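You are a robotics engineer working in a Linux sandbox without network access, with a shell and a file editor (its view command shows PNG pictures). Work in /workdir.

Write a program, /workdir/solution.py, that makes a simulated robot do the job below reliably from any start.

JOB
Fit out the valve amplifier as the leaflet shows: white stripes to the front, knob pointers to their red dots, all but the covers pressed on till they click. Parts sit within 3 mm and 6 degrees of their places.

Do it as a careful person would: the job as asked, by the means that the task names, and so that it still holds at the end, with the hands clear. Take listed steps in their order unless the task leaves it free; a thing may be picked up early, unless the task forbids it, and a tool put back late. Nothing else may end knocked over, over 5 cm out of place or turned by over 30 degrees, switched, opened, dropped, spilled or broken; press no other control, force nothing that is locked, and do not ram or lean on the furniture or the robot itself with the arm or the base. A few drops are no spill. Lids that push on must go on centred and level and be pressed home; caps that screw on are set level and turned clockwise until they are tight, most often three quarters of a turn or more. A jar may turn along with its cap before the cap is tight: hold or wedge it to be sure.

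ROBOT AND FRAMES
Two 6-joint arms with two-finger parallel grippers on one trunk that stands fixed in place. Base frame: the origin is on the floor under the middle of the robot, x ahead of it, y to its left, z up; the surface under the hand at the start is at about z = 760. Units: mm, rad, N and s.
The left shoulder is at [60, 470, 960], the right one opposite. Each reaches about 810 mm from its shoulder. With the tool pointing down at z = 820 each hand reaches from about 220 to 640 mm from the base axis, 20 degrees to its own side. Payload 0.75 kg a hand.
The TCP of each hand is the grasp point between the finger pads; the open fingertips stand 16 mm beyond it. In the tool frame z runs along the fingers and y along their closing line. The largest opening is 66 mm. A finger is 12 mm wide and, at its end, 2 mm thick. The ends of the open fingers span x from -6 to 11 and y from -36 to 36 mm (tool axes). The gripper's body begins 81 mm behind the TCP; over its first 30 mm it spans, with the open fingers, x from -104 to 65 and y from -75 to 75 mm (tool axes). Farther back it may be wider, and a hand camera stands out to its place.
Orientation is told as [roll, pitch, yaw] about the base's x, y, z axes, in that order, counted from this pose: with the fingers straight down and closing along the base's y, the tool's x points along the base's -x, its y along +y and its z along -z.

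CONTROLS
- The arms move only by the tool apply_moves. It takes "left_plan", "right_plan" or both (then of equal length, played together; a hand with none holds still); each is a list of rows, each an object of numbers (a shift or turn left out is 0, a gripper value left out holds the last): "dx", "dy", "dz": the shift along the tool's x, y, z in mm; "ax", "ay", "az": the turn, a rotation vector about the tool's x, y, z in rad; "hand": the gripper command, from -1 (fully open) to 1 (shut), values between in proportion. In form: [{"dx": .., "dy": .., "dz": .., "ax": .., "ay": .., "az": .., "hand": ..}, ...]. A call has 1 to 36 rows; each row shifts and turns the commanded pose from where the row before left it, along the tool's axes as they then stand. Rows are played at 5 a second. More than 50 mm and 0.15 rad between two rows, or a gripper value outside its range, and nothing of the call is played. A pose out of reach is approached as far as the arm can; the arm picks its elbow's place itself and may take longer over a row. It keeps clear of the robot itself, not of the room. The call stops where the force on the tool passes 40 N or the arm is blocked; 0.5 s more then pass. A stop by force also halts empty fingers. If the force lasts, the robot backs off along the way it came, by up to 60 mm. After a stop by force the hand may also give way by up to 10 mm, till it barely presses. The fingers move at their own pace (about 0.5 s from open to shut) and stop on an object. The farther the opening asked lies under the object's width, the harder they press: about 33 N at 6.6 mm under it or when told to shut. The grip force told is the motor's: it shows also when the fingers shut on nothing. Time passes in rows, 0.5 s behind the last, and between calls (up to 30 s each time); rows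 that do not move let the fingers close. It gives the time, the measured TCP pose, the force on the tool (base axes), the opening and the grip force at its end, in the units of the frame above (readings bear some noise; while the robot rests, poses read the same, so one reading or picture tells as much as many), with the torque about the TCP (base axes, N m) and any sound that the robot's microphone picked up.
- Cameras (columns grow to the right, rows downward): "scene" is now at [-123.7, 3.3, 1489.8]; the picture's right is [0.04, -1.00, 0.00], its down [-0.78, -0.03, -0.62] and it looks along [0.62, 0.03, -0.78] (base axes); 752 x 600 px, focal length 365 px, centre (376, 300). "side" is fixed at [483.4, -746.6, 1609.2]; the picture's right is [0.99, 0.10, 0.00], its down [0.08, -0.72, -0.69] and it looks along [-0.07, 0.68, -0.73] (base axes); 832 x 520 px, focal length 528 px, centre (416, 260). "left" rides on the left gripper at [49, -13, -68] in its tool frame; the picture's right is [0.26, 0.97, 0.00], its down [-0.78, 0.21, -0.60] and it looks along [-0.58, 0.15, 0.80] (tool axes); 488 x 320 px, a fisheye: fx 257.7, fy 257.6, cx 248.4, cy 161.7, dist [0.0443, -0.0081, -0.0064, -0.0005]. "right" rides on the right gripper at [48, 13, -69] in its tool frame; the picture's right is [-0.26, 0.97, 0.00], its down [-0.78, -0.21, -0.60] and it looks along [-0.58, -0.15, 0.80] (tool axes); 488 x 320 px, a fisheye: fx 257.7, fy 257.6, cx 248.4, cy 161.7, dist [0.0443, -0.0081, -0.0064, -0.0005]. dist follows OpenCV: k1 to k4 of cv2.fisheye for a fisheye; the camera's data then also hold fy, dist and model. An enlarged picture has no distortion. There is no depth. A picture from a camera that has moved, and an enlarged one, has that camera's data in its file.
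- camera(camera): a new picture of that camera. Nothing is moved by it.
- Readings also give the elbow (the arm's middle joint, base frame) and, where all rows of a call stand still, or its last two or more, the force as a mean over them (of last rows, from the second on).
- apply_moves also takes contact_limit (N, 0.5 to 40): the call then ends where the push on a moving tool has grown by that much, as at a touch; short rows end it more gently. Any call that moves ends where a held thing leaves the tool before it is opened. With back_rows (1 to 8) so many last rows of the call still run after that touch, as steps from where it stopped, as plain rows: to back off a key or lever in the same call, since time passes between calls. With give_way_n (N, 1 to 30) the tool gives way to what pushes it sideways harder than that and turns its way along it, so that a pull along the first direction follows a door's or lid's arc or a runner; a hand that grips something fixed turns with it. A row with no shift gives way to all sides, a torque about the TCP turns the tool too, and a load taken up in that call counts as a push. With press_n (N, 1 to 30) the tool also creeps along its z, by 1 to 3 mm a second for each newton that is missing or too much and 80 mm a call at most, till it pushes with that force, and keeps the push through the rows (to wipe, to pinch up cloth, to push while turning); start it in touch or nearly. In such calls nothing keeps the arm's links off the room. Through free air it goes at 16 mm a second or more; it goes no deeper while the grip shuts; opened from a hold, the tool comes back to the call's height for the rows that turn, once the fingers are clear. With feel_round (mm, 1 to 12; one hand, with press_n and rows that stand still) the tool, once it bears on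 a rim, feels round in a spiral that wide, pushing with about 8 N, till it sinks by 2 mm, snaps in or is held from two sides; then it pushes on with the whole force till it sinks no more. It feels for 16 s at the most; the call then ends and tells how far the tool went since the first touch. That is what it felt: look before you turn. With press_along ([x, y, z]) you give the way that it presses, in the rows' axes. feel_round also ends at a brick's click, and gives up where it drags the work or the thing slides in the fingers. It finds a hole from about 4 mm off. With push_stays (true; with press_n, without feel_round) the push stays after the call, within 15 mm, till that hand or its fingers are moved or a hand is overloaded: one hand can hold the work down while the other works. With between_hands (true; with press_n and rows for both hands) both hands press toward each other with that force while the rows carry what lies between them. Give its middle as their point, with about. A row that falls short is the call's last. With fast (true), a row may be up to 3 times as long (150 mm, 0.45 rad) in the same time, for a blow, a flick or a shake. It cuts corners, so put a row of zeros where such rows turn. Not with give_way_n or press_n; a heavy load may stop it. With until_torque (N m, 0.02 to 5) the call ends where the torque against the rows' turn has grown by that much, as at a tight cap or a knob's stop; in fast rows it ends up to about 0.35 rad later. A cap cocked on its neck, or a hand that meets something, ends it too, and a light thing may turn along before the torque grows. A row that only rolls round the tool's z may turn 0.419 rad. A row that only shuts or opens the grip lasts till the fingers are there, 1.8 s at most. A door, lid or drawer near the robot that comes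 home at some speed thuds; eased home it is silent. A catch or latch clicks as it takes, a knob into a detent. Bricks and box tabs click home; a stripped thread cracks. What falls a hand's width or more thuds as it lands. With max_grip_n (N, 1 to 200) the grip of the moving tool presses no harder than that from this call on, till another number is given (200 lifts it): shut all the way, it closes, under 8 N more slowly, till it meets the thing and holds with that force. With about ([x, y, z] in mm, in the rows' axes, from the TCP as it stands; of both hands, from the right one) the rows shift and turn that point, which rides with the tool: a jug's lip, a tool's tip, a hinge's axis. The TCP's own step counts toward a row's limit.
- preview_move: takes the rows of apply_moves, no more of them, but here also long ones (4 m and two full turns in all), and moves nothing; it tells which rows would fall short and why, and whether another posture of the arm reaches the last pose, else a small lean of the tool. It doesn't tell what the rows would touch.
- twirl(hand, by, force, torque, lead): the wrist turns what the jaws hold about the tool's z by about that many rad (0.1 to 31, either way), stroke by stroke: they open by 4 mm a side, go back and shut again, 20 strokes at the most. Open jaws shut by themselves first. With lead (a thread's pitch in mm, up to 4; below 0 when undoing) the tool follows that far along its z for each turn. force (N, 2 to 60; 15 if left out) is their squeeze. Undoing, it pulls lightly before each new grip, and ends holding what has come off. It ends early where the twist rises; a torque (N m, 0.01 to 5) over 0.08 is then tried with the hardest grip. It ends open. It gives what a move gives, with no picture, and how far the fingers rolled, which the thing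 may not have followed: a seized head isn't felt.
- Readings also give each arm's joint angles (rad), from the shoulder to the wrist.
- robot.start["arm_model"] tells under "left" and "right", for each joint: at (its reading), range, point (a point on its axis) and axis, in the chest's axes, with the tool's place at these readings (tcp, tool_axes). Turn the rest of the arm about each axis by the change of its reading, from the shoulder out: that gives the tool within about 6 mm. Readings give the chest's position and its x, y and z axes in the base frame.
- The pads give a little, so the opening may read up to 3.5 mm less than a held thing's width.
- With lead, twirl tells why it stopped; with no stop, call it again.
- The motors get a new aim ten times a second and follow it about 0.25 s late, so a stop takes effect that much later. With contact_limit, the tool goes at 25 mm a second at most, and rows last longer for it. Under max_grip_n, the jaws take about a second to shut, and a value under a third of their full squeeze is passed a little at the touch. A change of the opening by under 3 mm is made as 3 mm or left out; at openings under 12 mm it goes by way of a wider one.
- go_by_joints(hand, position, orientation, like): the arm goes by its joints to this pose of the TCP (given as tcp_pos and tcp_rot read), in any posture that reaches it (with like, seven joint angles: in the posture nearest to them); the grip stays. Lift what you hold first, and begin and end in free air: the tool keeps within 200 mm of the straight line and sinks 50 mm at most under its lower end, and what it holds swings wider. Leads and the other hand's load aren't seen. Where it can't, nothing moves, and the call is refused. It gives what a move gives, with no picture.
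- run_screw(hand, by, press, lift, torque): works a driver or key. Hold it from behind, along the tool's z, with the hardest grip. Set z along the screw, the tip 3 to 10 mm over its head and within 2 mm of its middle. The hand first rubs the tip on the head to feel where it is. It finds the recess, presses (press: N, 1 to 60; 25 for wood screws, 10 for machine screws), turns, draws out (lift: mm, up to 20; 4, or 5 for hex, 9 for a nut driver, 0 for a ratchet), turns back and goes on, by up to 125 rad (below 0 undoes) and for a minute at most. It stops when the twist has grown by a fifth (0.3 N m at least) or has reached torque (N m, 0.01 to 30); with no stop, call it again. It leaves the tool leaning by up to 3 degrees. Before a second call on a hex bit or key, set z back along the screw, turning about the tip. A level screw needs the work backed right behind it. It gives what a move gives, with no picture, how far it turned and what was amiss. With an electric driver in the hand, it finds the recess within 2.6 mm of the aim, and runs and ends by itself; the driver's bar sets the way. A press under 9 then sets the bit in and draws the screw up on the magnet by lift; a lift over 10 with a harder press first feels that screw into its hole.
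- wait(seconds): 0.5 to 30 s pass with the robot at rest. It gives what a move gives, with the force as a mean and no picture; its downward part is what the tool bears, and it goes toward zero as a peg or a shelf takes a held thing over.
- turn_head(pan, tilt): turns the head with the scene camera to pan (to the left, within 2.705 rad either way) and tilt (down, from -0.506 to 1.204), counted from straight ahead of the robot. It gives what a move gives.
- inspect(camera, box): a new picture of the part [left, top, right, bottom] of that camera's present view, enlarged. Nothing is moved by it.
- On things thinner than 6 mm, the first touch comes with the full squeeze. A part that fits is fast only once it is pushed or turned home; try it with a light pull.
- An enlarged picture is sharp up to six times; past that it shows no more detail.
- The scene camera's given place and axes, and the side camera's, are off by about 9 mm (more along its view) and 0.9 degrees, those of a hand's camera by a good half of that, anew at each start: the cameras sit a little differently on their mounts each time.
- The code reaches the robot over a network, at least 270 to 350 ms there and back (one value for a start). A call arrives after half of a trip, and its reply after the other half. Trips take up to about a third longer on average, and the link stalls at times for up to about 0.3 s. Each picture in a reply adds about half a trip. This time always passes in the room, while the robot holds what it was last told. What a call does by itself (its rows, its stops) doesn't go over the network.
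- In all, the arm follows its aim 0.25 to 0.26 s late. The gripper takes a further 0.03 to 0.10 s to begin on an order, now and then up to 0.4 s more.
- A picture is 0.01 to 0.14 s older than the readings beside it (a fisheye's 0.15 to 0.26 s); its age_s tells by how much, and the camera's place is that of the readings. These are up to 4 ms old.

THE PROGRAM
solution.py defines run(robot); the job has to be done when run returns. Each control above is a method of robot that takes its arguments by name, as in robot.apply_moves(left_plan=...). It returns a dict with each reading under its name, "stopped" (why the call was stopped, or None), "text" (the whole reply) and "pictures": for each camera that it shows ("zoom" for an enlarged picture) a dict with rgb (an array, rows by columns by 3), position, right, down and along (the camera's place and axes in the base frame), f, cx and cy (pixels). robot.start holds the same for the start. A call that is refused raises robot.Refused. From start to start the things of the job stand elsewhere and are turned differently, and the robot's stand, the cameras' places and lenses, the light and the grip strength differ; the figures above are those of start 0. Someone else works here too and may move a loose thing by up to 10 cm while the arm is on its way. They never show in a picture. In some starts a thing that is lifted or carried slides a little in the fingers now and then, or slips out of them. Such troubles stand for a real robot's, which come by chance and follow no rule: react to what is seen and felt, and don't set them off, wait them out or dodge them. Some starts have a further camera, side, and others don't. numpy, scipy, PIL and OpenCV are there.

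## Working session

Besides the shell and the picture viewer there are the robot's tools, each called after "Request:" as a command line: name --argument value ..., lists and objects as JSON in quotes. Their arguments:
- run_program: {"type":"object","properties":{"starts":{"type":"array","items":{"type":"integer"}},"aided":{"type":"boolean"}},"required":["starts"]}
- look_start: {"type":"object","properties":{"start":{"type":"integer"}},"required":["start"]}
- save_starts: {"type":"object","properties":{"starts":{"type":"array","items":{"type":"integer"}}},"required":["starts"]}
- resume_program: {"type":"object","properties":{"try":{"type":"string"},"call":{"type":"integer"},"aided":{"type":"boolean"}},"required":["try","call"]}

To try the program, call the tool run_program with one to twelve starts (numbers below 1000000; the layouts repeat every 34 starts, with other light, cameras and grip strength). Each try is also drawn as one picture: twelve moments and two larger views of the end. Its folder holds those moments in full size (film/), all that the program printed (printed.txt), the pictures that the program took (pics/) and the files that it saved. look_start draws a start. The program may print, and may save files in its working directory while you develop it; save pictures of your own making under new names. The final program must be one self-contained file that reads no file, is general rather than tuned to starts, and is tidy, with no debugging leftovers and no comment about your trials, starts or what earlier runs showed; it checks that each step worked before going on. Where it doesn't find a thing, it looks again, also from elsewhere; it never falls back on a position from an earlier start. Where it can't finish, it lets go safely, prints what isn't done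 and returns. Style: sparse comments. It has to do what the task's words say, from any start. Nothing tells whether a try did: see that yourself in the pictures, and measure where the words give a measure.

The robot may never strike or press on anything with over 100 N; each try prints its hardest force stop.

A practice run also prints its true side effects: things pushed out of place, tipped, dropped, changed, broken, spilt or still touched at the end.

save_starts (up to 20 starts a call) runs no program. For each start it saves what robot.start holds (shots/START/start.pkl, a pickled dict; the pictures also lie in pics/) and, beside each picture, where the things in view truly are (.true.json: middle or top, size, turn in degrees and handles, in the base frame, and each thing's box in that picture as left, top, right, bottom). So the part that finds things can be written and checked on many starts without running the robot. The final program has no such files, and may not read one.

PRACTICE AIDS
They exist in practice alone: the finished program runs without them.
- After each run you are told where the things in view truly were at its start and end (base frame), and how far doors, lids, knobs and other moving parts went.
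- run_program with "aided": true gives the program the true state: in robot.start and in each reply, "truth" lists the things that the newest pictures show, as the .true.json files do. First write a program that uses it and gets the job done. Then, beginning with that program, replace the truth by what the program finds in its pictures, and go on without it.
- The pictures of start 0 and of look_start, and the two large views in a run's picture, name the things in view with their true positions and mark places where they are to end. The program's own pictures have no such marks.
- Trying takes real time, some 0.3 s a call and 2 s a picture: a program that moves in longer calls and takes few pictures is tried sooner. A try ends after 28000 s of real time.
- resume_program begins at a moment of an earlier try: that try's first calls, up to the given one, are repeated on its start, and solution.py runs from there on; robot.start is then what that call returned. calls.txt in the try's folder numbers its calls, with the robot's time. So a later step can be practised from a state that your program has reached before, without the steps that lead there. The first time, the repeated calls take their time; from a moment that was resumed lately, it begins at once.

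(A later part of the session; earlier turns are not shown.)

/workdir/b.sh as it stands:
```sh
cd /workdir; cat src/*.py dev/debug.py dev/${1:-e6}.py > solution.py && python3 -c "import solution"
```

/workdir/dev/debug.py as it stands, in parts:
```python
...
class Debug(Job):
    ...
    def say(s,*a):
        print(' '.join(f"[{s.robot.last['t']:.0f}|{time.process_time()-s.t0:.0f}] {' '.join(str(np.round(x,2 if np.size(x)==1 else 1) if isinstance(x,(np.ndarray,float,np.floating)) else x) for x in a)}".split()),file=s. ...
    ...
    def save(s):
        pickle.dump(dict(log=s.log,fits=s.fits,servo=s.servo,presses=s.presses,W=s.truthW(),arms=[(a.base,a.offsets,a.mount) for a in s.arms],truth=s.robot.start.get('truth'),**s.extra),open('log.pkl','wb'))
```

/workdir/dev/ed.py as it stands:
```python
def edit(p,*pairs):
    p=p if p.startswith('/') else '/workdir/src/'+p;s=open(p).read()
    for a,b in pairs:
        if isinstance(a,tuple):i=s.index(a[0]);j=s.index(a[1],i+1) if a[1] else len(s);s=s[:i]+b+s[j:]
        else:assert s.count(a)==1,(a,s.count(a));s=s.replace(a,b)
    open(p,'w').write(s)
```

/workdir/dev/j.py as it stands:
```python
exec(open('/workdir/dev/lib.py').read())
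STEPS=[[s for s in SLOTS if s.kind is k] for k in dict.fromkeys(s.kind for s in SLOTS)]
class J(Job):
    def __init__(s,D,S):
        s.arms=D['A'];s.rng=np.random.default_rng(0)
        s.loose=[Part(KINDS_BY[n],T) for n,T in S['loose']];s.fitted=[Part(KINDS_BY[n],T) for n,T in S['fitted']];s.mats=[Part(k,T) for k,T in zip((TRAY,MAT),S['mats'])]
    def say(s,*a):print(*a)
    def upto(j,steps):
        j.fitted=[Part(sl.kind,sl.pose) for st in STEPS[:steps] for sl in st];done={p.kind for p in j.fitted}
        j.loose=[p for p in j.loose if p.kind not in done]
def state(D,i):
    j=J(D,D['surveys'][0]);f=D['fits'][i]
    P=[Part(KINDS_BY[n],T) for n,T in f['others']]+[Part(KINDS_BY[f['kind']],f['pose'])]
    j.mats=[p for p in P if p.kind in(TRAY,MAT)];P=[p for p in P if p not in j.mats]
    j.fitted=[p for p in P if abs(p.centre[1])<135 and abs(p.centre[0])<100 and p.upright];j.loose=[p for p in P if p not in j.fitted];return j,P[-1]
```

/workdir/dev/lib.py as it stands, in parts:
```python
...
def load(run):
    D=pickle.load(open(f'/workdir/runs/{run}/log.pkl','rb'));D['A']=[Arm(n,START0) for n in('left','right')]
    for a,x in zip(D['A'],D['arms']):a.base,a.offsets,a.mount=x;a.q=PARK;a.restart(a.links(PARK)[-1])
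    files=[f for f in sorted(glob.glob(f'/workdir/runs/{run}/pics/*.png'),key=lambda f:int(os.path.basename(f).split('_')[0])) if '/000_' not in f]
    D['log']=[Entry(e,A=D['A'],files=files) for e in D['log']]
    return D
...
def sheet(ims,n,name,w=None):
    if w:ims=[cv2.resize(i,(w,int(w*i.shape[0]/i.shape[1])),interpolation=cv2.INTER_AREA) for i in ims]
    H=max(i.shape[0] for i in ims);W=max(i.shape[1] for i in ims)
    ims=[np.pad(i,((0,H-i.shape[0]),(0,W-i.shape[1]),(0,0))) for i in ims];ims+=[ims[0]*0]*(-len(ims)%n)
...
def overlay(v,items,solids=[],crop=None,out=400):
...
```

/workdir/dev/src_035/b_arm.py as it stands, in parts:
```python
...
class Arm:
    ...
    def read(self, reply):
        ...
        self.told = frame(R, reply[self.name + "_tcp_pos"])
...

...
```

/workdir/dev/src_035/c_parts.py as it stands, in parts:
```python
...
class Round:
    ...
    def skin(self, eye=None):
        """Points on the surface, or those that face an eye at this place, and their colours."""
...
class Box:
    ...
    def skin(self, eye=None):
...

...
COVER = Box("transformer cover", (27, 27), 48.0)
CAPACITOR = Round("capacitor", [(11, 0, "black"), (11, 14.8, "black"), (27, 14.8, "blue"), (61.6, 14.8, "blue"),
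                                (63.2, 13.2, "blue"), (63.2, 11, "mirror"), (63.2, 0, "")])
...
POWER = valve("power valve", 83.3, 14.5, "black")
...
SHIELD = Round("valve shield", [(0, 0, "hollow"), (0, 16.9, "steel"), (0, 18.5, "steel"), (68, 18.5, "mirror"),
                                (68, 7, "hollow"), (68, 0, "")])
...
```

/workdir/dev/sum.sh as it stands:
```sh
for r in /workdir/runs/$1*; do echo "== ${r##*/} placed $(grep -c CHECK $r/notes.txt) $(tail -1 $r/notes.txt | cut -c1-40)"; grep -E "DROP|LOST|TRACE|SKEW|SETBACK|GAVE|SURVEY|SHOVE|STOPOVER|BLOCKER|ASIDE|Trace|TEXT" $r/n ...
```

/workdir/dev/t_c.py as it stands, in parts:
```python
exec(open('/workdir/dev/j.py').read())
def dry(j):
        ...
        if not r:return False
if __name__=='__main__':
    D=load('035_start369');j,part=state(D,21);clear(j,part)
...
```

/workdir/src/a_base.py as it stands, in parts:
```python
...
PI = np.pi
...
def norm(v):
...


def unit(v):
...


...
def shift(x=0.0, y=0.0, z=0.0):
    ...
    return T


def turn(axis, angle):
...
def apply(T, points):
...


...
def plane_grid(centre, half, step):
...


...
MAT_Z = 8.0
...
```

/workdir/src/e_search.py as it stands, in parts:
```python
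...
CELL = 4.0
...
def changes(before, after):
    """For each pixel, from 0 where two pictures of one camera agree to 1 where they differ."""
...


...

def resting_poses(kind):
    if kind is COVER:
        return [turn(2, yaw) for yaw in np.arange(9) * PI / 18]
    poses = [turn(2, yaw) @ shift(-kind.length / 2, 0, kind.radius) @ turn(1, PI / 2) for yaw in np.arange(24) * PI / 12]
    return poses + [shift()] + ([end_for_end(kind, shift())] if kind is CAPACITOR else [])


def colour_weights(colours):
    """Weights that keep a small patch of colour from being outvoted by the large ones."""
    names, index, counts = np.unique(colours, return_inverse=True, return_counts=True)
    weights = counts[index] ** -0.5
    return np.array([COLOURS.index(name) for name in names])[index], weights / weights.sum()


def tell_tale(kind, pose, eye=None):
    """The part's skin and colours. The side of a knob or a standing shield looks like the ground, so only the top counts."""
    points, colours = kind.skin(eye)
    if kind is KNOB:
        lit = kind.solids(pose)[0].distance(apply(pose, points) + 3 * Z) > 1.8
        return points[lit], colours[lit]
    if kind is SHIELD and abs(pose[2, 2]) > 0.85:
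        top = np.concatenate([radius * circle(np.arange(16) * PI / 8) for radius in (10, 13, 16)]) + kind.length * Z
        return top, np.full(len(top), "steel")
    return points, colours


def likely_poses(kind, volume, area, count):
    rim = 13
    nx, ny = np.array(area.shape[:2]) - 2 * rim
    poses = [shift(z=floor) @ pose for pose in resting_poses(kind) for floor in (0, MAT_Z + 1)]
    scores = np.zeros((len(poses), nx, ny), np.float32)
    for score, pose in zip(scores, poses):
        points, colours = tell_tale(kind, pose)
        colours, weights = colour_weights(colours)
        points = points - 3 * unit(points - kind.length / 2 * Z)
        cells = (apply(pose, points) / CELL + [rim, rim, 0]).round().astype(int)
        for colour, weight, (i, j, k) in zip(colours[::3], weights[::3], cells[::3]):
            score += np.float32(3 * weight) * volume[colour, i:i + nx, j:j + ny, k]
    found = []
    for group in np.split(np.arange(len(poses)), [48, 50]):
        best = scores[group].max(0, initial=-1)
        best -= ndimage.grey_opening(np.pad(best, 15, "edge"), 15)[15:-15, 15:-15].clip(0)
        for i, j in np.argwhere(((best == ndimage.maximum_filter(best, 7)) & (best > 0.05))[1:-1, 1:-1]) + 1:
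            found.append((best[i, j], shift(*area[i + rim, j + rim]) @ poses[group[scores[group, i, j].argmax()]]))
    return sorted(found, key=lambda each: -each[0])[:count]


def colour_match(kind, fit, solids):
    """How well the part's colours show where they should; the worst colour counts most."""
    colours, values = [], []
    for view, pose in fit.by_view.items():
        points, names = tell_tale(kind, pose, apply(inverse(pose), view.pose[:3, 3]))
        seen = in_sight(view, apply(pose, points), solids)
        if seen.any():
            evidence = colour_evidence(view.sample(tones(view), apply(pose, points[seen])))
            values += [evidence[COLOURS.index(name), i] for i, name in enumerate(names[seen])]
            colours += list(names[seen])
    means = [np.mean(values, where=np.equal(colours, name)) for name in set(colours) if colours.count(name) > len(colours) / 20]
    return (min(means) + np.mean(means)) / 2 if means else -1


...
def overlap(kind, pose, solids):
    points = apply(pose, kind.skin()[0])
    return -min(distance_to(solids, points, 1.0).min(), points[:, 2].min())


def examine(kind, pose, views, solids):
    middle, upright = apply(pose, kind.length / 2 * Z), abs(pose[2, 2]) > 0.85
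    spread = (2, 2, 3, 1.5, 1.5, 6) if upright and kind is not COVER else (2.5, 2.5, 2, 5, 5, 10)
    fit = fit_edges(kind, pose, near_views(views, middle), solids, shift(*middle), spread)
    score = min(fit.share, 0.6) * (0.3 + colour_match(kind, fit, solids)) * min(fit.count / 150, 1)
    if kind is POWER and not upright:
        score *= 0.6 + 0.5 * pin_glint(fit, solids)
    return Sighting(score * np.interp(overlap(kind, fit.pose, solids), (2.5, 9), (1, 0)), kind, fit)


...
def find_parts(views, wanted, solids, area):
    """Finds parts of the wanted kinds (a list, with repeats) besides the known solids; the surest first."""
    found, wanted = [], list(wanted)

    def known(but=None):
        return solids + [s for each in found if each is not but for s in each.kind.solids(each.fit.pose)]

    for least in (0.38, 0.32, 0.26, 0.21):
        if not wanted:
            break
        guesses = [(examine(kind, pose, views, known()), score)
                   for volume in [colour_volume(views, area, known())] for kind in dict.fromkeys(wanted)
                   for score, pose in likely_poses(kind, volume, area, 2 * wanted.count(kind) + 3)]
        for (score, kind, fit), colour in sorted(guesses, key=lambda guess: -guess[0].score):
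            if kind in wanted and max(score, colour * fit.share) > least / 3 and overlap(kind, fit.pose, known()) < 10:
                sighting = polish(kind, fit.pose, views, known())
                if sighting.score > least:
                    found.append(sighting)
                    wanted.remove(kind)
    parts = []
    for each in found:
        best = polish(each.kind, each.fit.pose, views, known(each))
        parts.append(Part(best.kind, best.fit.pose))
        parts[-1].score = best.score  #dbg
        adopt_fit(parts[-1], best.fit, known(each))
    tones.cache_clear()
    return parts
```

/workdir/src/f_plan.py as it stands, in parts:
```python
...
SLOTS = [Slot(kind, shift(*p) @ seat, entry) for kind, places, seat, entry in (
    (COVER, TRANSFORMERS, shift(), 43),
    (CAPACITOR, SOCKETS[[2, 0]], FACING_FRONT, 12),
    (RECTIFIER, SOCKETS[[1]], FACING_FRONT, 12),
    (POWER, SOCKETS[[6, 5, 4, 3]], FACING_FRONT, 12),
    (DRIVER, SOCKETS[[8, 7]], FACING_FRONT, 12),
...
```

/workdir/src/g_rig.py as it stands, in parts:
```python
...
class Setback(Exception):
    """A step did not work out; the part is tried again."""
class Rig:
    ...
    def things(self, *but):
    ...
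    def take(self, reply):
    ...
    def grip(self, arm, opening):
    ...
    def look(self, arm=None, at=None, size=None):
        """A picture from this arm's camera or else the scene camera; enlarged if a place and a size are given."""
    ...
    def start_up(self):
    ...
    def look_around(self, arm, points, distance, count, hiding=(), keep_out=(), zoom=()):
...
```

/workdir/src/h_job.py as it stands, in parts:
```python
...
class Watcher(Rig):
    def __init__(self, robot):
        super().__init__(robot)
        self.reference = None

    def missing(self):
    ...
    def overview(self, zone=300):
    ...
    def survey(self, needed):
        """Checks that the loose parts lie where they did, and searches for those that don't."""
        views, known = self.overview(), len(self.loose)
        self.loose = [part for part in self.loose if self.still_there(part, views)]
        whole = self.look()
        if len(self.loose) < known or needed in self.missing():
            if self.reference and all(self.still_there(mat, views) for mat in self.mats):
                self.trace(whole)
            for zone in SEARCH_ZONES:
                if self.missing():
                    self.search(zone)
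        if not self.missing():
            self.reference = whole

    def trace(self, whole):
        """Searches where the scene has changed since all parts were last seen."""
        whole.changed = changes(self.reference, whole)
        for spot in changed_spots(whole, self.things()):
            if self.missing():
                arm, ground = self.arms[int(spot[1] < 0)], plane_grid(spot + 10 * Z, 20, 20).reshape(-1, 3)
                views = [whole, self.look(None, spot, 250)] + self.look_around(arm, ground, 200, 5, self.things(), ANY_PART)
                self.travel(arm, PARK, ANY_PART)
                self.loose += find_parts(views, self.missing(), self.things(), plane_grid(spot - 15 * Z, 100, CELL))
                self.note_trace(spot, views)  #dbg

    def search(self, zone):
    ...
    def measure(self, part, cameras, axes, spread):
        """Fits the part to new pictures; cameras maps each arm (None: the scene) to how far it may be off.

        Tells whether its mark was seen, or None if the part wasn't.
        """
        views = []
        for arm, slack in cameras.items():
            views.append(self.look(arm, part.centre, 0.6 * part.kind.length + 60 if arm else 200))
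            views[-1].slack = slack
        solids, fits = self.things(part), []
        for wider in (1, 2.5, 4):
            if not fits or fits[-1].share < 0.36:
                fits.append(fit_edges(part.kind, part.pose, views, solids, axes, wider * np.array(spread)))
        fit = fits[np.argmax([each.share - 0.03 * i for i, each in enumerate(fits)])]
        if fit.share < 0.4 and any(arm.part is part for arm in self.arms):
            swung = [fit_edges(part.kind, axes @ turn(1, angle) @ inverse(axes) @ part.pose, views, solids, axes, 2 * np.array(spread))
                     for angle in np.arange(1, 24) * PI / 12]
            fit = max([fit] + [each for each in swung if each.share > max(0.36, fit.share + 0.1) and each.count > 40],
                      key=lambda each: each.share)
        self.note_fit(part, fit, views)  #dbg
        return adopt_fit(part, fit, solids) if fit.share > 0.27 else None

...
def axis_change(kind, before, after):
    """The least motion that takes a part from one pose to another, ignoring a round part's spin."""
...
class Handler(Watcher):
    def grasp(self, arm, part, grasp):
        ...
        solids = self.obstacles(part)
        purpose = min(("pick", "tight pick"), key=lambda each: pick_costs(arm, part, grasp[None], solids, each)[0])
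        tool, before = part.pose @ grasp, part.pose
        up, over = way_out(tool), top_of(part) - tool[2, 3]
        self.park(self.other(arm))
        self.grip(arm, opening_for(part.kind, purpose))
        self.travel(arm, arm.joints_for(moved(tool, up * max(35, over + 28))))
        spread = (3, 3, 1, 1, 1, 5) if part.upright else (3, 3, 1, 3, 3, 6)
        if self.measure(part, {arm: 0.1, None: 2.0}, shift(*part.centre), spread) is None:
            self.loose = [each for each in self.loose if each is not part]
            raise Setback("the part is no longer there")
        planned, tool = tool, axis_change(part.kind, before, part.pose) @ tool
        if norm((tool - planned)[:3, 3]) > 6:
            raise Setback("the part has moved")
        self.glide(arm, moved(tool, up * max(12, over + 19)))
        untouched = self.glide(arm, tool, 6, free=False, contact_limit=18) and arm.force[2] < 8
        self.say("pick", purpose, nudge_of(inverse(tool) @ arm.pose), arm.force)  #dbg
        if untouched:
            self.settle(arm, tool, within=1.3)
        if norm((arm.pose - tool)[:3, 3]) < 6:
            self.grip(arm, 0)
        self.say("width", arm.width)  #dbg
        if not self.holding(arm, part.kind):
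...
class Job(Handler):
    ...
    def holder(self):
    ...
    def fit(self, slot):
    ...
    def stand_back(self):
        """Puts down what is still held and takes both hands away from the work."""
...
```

View /workdir/v/a.png

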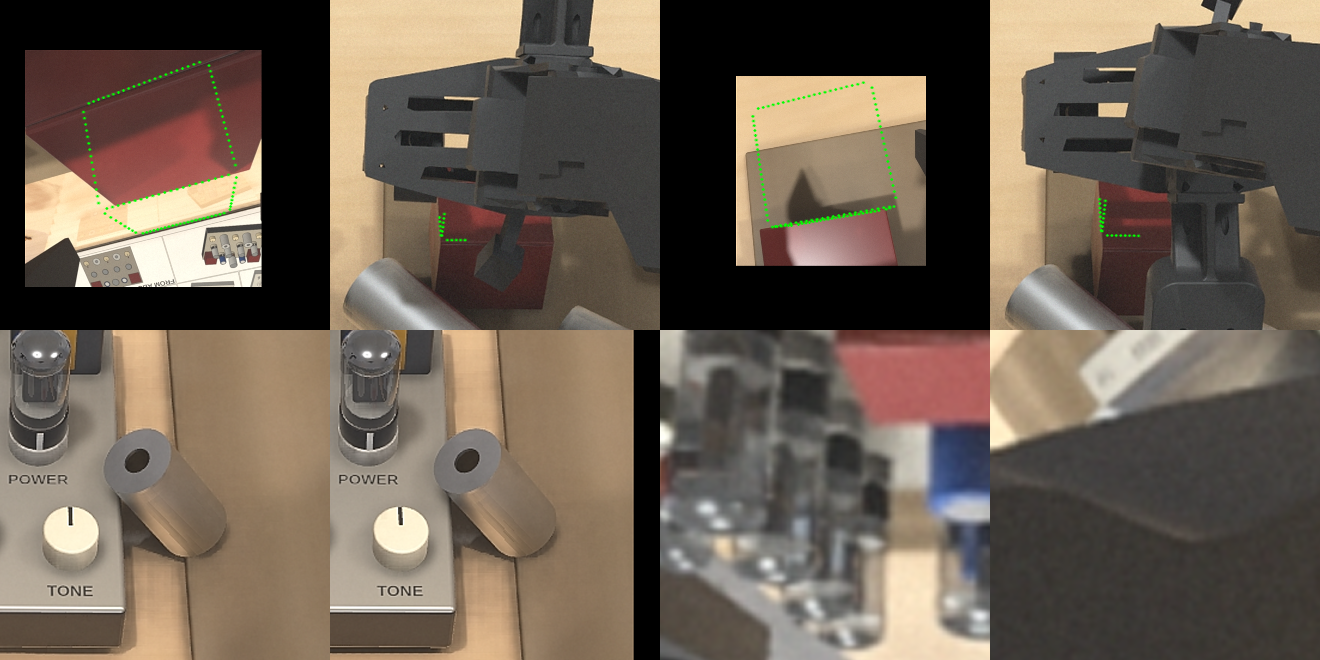

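```bash
cd /workdir && cat > /tmp/e.py <<'E'
exec(open('dev/ed.py').read())
edit('e_search.py',
(("def resting_poses(kind):","def colour_weights"),'''def resting_poses(kind, fallen):
    """The ways that a part may rest, in groups of like ones; one that has fallen may also lean."""
    def tilted(tilt, yaws):
        height = kind.length / 2 * abs(np.cos(tilt)) + kind.radius * np.sin(tilt)
        return list(turn(2, np.radians(yaws)) @ shift(z=height) @ turn(1, tilt) @ shift(z=-kind.length / 2))

    if kind is COVER:
        groups = [tilted(0, range(0, 90, 10))]
    else:
        groups = [tilted(PI / 2, range(0, 360, 15)), tilted(0, [0])] + [tilted(PI, [0])] * (kind is CAPACITOR)
    return groups + [tilted(tilt, range(0, 360, 20)) for tilt in (0.3, 0.65, 1.1) if fallen]


'''),
(("def likely_poses(kind, volume, area, count):","def colour_match"),'''def likely_poses(kind, volume, area, count, fallen):
    rim, found = 13, []
    nx, ny = np.array(area.shape[:2]) - 2 * rim
    for group in resting_poses(kind, fallen):
        poses = [shift(z=floor) @ pose for pose in group for floor in (0, MAT_Z + 1)]
        scores = np.zeros((len(poses), nx, ny), np.float32)
        for score, pose in zip(scores, poses):
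            points, colours = tell_tale(kind, pose)
            colours, weights = colour_weights(colours)
            points = points - 3 * unit(points - kind.length / 2 * Z)
            cells = (apply(pose, points) / CELL + [rim, rim, 0]).round().astype(int)
            for colour, weight, (i, j, k) in zip(colours[::3], weights[::3], cells[::3]):
                score += np.float32(3 * weight) * volume[colour, i:i + nx, j:j + ny, k]
        best = scores.max(0, initial=-1)
        best -= ndimage.grey_opening(np.pad(best, 15, "edge"), 15)[15:-15, 15:-15].clip(0)
        for i, j in np.argwhere(((best == ndimage.maximum_filter(best, 7)) & (best > 0.05))[1:-1, 1:-1]) + 1:
            found.append((best[i, j], shift(*area[i + rim, j + rim]) @ poses[scores[:, i, j].argmax()]))
    return sorted(found, key=lambda each: -each[0])[:count]


'''),
("    found, wanted = [], list(wanted)\n","    found, wanted, fallen = [], list(wanted), any(view.changed is not None for view in views)\n"),
("likely_poses(kind, volume, area, 2 * wanted.count(kind) + 3)]","likely_poses(kind, volume, area, 2 * wanted.count(kind) + 3 + 4 * fallen, fallen)]"))
E
python3 /tmp/e.py; sh b.sh; cat > dev/t_d.py <<'E'
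exec(open('/workdir/dev/j.py').read())
def retrace(D,i,wanted):
    T=D['traces'][i];j=J(D,T);V=[D['log'][n]['v'] for n in T['views']];V[0].changed=changes(D['log'][T['ref']]['v'],V[0])
    n=len(wanted)-len(T['missing']);old=j.loose[len(j.loose)-n:];j.loose=j.loose[:len(j.loose)-n]
    t=time.time();F=find_parts(V,wanted,j.things(),plane_grid(T['spot']-15*Z,100,CELL))
    print(i,T['spot'],len(V),'old',[(p.centre,p.pose[:3,2]) for p in old],'new',[(p.centre,p.pose[:3,2],round(p.score,2)) for p in F],round(time.time()-t,1))
    return overlay(V[1],[(p.kind,p.pose) for p in F],[],(T['spot'],240),330)
if __name__=='__main__':
    D=load('037_start1021');n=len(D['traces'])
    sheet([retrace(D,i,[SHIELD]*2) for i in (n-5,n-4,n-3)],3,'a.png')
    import collections
    sh=collections.defaultdict(list)
    for r in glob.glob('/workdir/runs/03[157]*'):
        D=pickle.load(open(r+'/log.pkl','rb'))
        for l in open(r+'/notes.txt'):
            m=re.match(r'\[.*?\] fit (\d+) \[(.*?)\] (\S+) (\d+)',l)
            if m and int(m[1])<len(D['fits']):
                f=D['fits'][int(m[1])];tag=D['log'][f['views'][0]]['tag'];sh[f['kind']].append((float(m[3]),tag[-2] if tag[-1]=='measure' else tag[-1],r[-13:],m[1]))
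    for k,v in sh.items():print(k,len(v),[' '.join(map(str,x)) for x in sorted(v)[:6]])
E
python3 dev/t_d.py
```

```text
9 [ -14. -392.   15.] 2 old [] new [] 0.8
10 [   2. -152.   15.] 2 old [] new [] 1.9
11 [  10. -232.   15.] 2 old [(array([ -31.53, -224.58,   47.5 ]), array([-0.,  0.,  1.])), (array([ -30.3 , -225.  ,   43.86]), array([-0., -0.,  1.]))] new [(array([ -31.53, -224.58,   47.5 ]), array([-0.,  0.,  1.]), np.float64(0.49)), (array([ -30.3 , -225.  ,   43.86]), array([-0., -0.,  1.]), np.float64(0.54))] 0.8
transformer cover 354 ['0.39 grasp /037_start369 1', '0.46 grasp /037_start369 0', '0.67 check_hold /035_start370 1', '0.71 check_hold /035_start370 5', '0.71 grasp 037_start1028 6', '0.72 grasp /035_start370 4']
capacitor 562 ['0.12 study 037_start1022 12', '0.53 check_hold /037_start136 20', '0.54 grasp /037_start136 19', '0.55 hand_over /035_start373 17', '0.57 check_hold /035_start370 10', '0.57 grasp /035_start373 15']
rectifier valve 125 ['0.54 grasp 037_start1021 43', '0.55 check_hold /031_start114 33', '0.55 grasp /035_start367 27', '0.56 check_hold /035_start367 28', '0.57 grasp /031_start114 31', '0.57 grasp /031_start160 27']
power valve 715 ['0.17 study 037_start1022 76', '0.42 check_hold 037_start1022 53', '0.42 hand_over 037_start1022 54', '0.43 check_hold 037_start1022 51', '0.44 grasp s/031_start14 45', '0.45 check_hold 037_start1022 50']
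driver valve 234 ['0.46 check_hold /031_start114 70', '0.47 grasp s/031_start14 68', '0.48 check_hold /037_start371 57', '0.49 check_hold /031_start157 52', '0.5 check_hold /031_start157 53', '0.5 check_hold /031_start157 54']
amplifier knob 580 ['0.06 grasp s/037_start14 82', '0.5 grasp /035_start370 64', '0.55 grasp /035_start370 57', '0.57 check_hold /031_start160 56', '0.59 check_hold /031_start117 57', '0.6 check_hold /037_start368 73']
valve shield 357 ['0.49 grasp 037_start1021 1', '0.51 grasp /035_start370 69', '0.52 check_hold /035_start370 70', '0.52 grasp /035_start361 1', '0.54 check_hold /035_start361 3', '0.54 grasp /035_start361 94']
```

View /workdir/v/a.png

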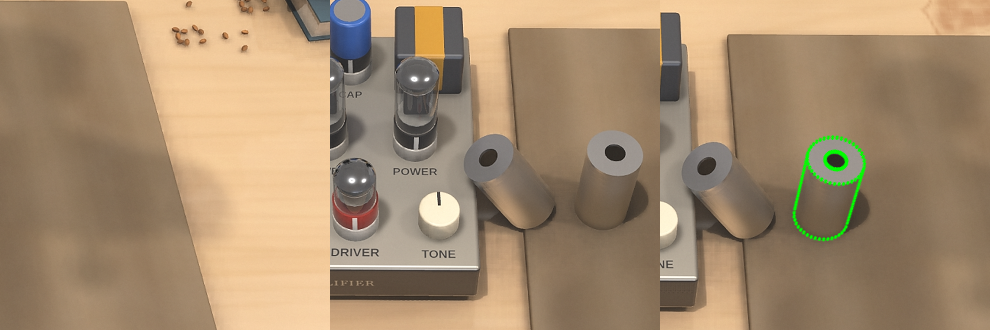

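```bash
cd /workdir && cat > /tmp/e.py <<'E'
exec(open('dev/ed.py').read())
edit('e_search.py',
("    points = apply(pose, kind.skin()[0])\n","    points = apply(pose, np.r_[kind.skin()[0], [kind.length / 2 * Z]])\n"),
("if kind is SHIELD and abs(pose[2, 2]) > 0.85:","if kind is SHIELD and abs(pose[2, 2]) > 0.7:"),
("apply(pose, kind.length / 2 * Z), abs(pose[2, 2]) > 0.85\n    spread = (2, 2, 3, 1.5, 1.5, 6) if upright and kind is not COVER else (2.5, 2.5, 2, 5, 5, 10)","apply(pose, kind.length / 2 * Z), abs(pose[2, 2])\n    spread = (2, 2, 3, 1.5, 1.5, 6) if upright > 0.99 and kind is not COVER else (2.5, 2.5, 2, 6, 6, 10)"),
("    if kind is POWER and not upright:","    if kind is POWER and upright < 0.85:"))
edit('h_job.py',
("        self.reference = None\n","        self.reference, self.unfound = None, 0\n"),
("        views, known = self.overview(), len(self.loose)\n","        views, whole = self.overview(), self.look()\n"),
("        whole = self.look()\n        if len(self.loose) < known or needed","        if len(self.missing()) > self.unfound or needed"),
("        if not self.missing():\n            self.reference = whole\n","        self.unfound = len(self.missing())\n        if not self.unfound:\n            self.reference = whole\n"),
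("self.look_around(arm, ground, 200, 5,","self.look_around(arm, ground, 270 - spot[2], 5,"),
("        solids, fits = self.things(part), []\n","        solids, fits, least = self.things(part), [], 0.54 if part.kind is COVER else 0.32\n"),
("fits[-1].share < 0.36:","fits[-1].share < least + 0.06:"),
("        if fit.share < 0.4 and any(","        if fit.share < least + 0.08 and any("),
("if fit.share > 0.27 else None","if fit.share > least else None"),
('''        if self.measure(part, {arm: 0.1, None: 2.0}, shift(*part.centre), spread) is None:
            self.loose = [each for each in self.loose if each is not part]
            raise Setback("the part is no longer there")
        planned, tool = tool, axis_change(part.kind, before, part.pose) @ tool
        if norm((tool - planned)[:3, 3]) > 6:
            raise Setback("the part has moved")
''','''        gone = self.measure(part, {arm: 0.1, None: 2.0}, shift(*part.centre), spread) is None
        planned, tool = tool, axis_change(part.kind, before, part.pose) @ tool
        if gone or norm((tool - planned)[:3, 3]) > 12:
            self.loose = [each for each in self.loose if each is not part]
            raise Setback("the part is no longer there")
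        if norm((tool - planned)[:3, 3]) > 6:
            raise Setback("the part has moved")
'''))
E
python3 /tmp/e.py; sh b.sh; sed -i '/import collections/,$d' dev/t_d.py; python3 dev/t_d.py; cat dev/t_find3.py; ls sv | tr '\n' ' '
```

```text
9 [ -14. -392.   15.] 2 old [] new [] 0.7
10 [   2. -152.   15.] 2 old [] new [(array([ -18.75, -157.59,   40.93]), array([-0.26,  0.49,  0.83]), np.float64(0.23))] 2.0
11 [  10. -232.   15.] 2 old [(array([ -31.53, -224.58,   47.5 ]), array([-0.,  0.,  1.])), (array([ -30.3 , -225.  ,   43.86]), array([-0., -0.,  1.]))] new [(array([ -29.15, -225.43,   42.14]), array([0., 0., 1.]), np.float64(0.71))] 1.0
exec(open('/workdir/dev/lib.py').read())
from multiprocessing import Pool
def truth(n):
    S=pickle.load(open(f'/workdir/sv/{n}.pkl','rb'))
    if 'truth' in S:return [(KINDS_BY[k],c) for k,c,_ in S['truth']]
    return [(KINDS_BY[p[0]],apply(p[1],KINDS_BY[p[0]].length/2*Z)) for p in S['parts']]
def one(n):
    cv2.setNumThreads(1);V,P,A=sv(n);t=time.time();T=truth(n)
    M=[find_mat(k,side,V,CHASSIS) for k,side in((TRAY,1),(MAT,-1))];F=find_parts(V,[s.kind for s in SLOTS],CHASSIS+TRAY.solids(M[0].pose)+MAT.solids(M[1].pose),plane_grid(10*X,(240,560),CELL));o=[]
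    for f in F:
        d=min(norm(c-f.centre) for k,c in T if k is f.kind)
        if d>(2 if P else 16):o.append(f'WRONG {f.kind.name[:7]} {f.centre.round()} d{d:.1f} s{f.score:.2f}')
    pickle.dump(dict(parts=[(f.kind.name,f.pose,f.keyed) for f in F],mats=[m.pose for m in M]),open(f'/workdir/sv/{n}.found','wb'))
    low=' '.join(f"{k.name.split()[-1 if k in(COVER,KNOB,SHIELD) else 0][:4]} {min([f.score for f in F if f.kind is k],default=0):.2f}" for k in dict.fromkeys(s.kind for s in SLOTS))
    return f"{n}: {len(F)} {time.time()-t:.0f}s {low} {o}"
if __name__=='__main__':
    with Pool(2) as p:print(*p.map(one,list(map(int,sys.argv[1:])) or SV,1),sep='\n')
0.found 0.pkl 1.found 1.pkl 10.found 10.pkl 1014.found 1014.pkl 12.found 12.pkl 13.found 13.pkl 136.found 136.pkl 2.found 2.pkl 202.found 202.pkl 204.found 204.pkl 208.found 208.pkl 221.found 221.pkl 224.found 224.pkl 227.found 227.pkl 228.found 228.pkl 23.found 23.pkl 238.found 238.pkl 3.found 3.pkl 32.found 32.pkl 4.found 4.pkl 44.found 44.pkl 5.found 5.pkl 6.found 6.pkl 7.found 7.pkl 8.found 8.pkl 9.found 9.pkl 
```

```bash
cd /workdir && cat > dev/e18.py <<'E'
import os
ATTEMPTS=9
class Lost(Exception):pass
class Rough(Debug):
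    "lets go of each of the first parts twice, soon after lifting"
    def __init__(s,robot,n):
        super().__init__(robot);s.luck=np.random.default_rng(n);s.lost=[];s.budget=0;s.armed=False
    def missing(s):
        m=super().missing()
        for k in s.lost:
            if k in m:m.remove(k)
        return m
    def follow(s,arm,path,free=True,**o):
        names=[f.name for f in traceback.extract_stack()[-3:-1]];cut=0
        if arm.part and s.budget and names==['pick','glide']:
            s.armed=s.luck.random()<.5;cut=0 if s.armed else 6
        elif arm.part and s.armed and names[1]=='travel':cut=s.luck.integers(3,8)
        if cut:
            super().follow(arm,path[:cut]);s.budget-=1;s.armed=False
            s.say('DROP',arm.part.kind.name,arm.pose[:3,3]);s.grip(arm,min(66,2*arm.part.kind.radius+8));s.take(s.robot.wait(seconds=2));return False
        return super().follow(arm,path,free,**o)
    def choose(s,slot):
        if not any(p.kind is slot.kind for p in s.loose):
            s.lost.append(slot.kind);s.say('LOST',slot.kind.name);raise Lost
        return super().choose(slot)
    def fetch(s,slot):
        if s.robot.last['t']>3300:raise Lost
        return super().fetch(slot)
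def run(robot):
    s=Rough(robot,int(re.search(r'start(\d+)',os.getcwd())[1]))
    try:
        s.start_up()
        for slot,s.budget in zip(SLOTS,(1,1,2,2,1,1)):
            try:s.fit(slot)
            except Lost:pass
            except Setback as e:
                s.say('GAVE UP',e);s.stand_back()
                if s.holder():return
        s.stand_back()
    except Exception:s.say(traceback.format_exc())
    finally:s.save()
E
timeout 570 python3 dev/t_find3.py 0 1 2 3 4 5 6 7 8 9 10 12 13 136 1014 23 | cut -c1-170
```

```text
0: 16 41s cove 0.65 capa 0.42 rect 0.48 powe 0.42 driv 0.38 knob 0.64 shie 0.46 []
1: 16 54s cove 0.61 capa 0.36 rect 0.46 powe 0.36 driv 0.34 knob 0.70 shie 0.41 ['WRONG driver  [ 24. 372.  41.] d2.1 s0.34']
2: 16 40s cove 0.63 capa 0.44 rect 0.45 powe 0.43 driv 0.34 knob 0.71 shie 0.49 []
3: 16 45s cove 0.61 capa 0.40 rect 0.45 powe 0.45 driv 0.36 knob 0.75 shie 0.37 []
4: 16 49s cove 0.58 capa 0.42 rect 0.43 powe 0.39 driv 0.36 knob 0.58 shie 0.46 []
5: 16 44s cove 0.60 capa 0.54 rect 0.52 powe 0.49 driv 0.40 knob 0.69 shie 0.30 []
6: 16 52s cove 0.64 capa 0.40 rect 0.43 powe 0.32 driv 0.37 knob 0.61 shie 0.54 []
7: 16 55s cove 0.64 capa 0.40 rect 0.50 powe 0.38 driv 0.31 knob 0.66 shie 0.27 []
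8: 16 51s cove 0.62 capa 0.40 rect 0.45 powe 0.39 driv 0.34 knob 0.76 shie 0.45 ['WRONG driver  [-96. 215.  42.] d2.2 s0.37']
9: 16 50s cove 0.61 capa 0.47 rect 0.47 powe 0.45 driv 0.36 knob 0.58 shie 0.37 []
10: 16 36s cove 0.63 capa 0.53 rect 0.49 powe 0.46 driv 0.35 knob 0.74 shie 0.45 []
12: 16 47s cove 0.60 capa 0.45 rect 0.47 powe 0.42 driv 0.37 knob 0.66 shie 0.42 []
13: 16 38s cove 0.64 capa 0.40 rect 0.49 powe 0.48 driv 0.38 knob 0.68 shie 0.54 []
136: 16 107s cove 0.54 capa 0.39 rect 0.37 powe 0.37 driv 0.37 knob 0.66 shie 0.32 []
1014: 16 99s cove 0.56 capa 0.39 rect 0.38 powe 0.37 driv 0.35 knob 0.67 shie 0.40 []
23: 16 26s cove 0.60 capa 0.56 rect 0.46 powe 0.40 driv 0.36 knob 0.77 shie 0.40 []
```

```bash
cd /workdir && sh b.sh e18
```

```text
(no output)
```

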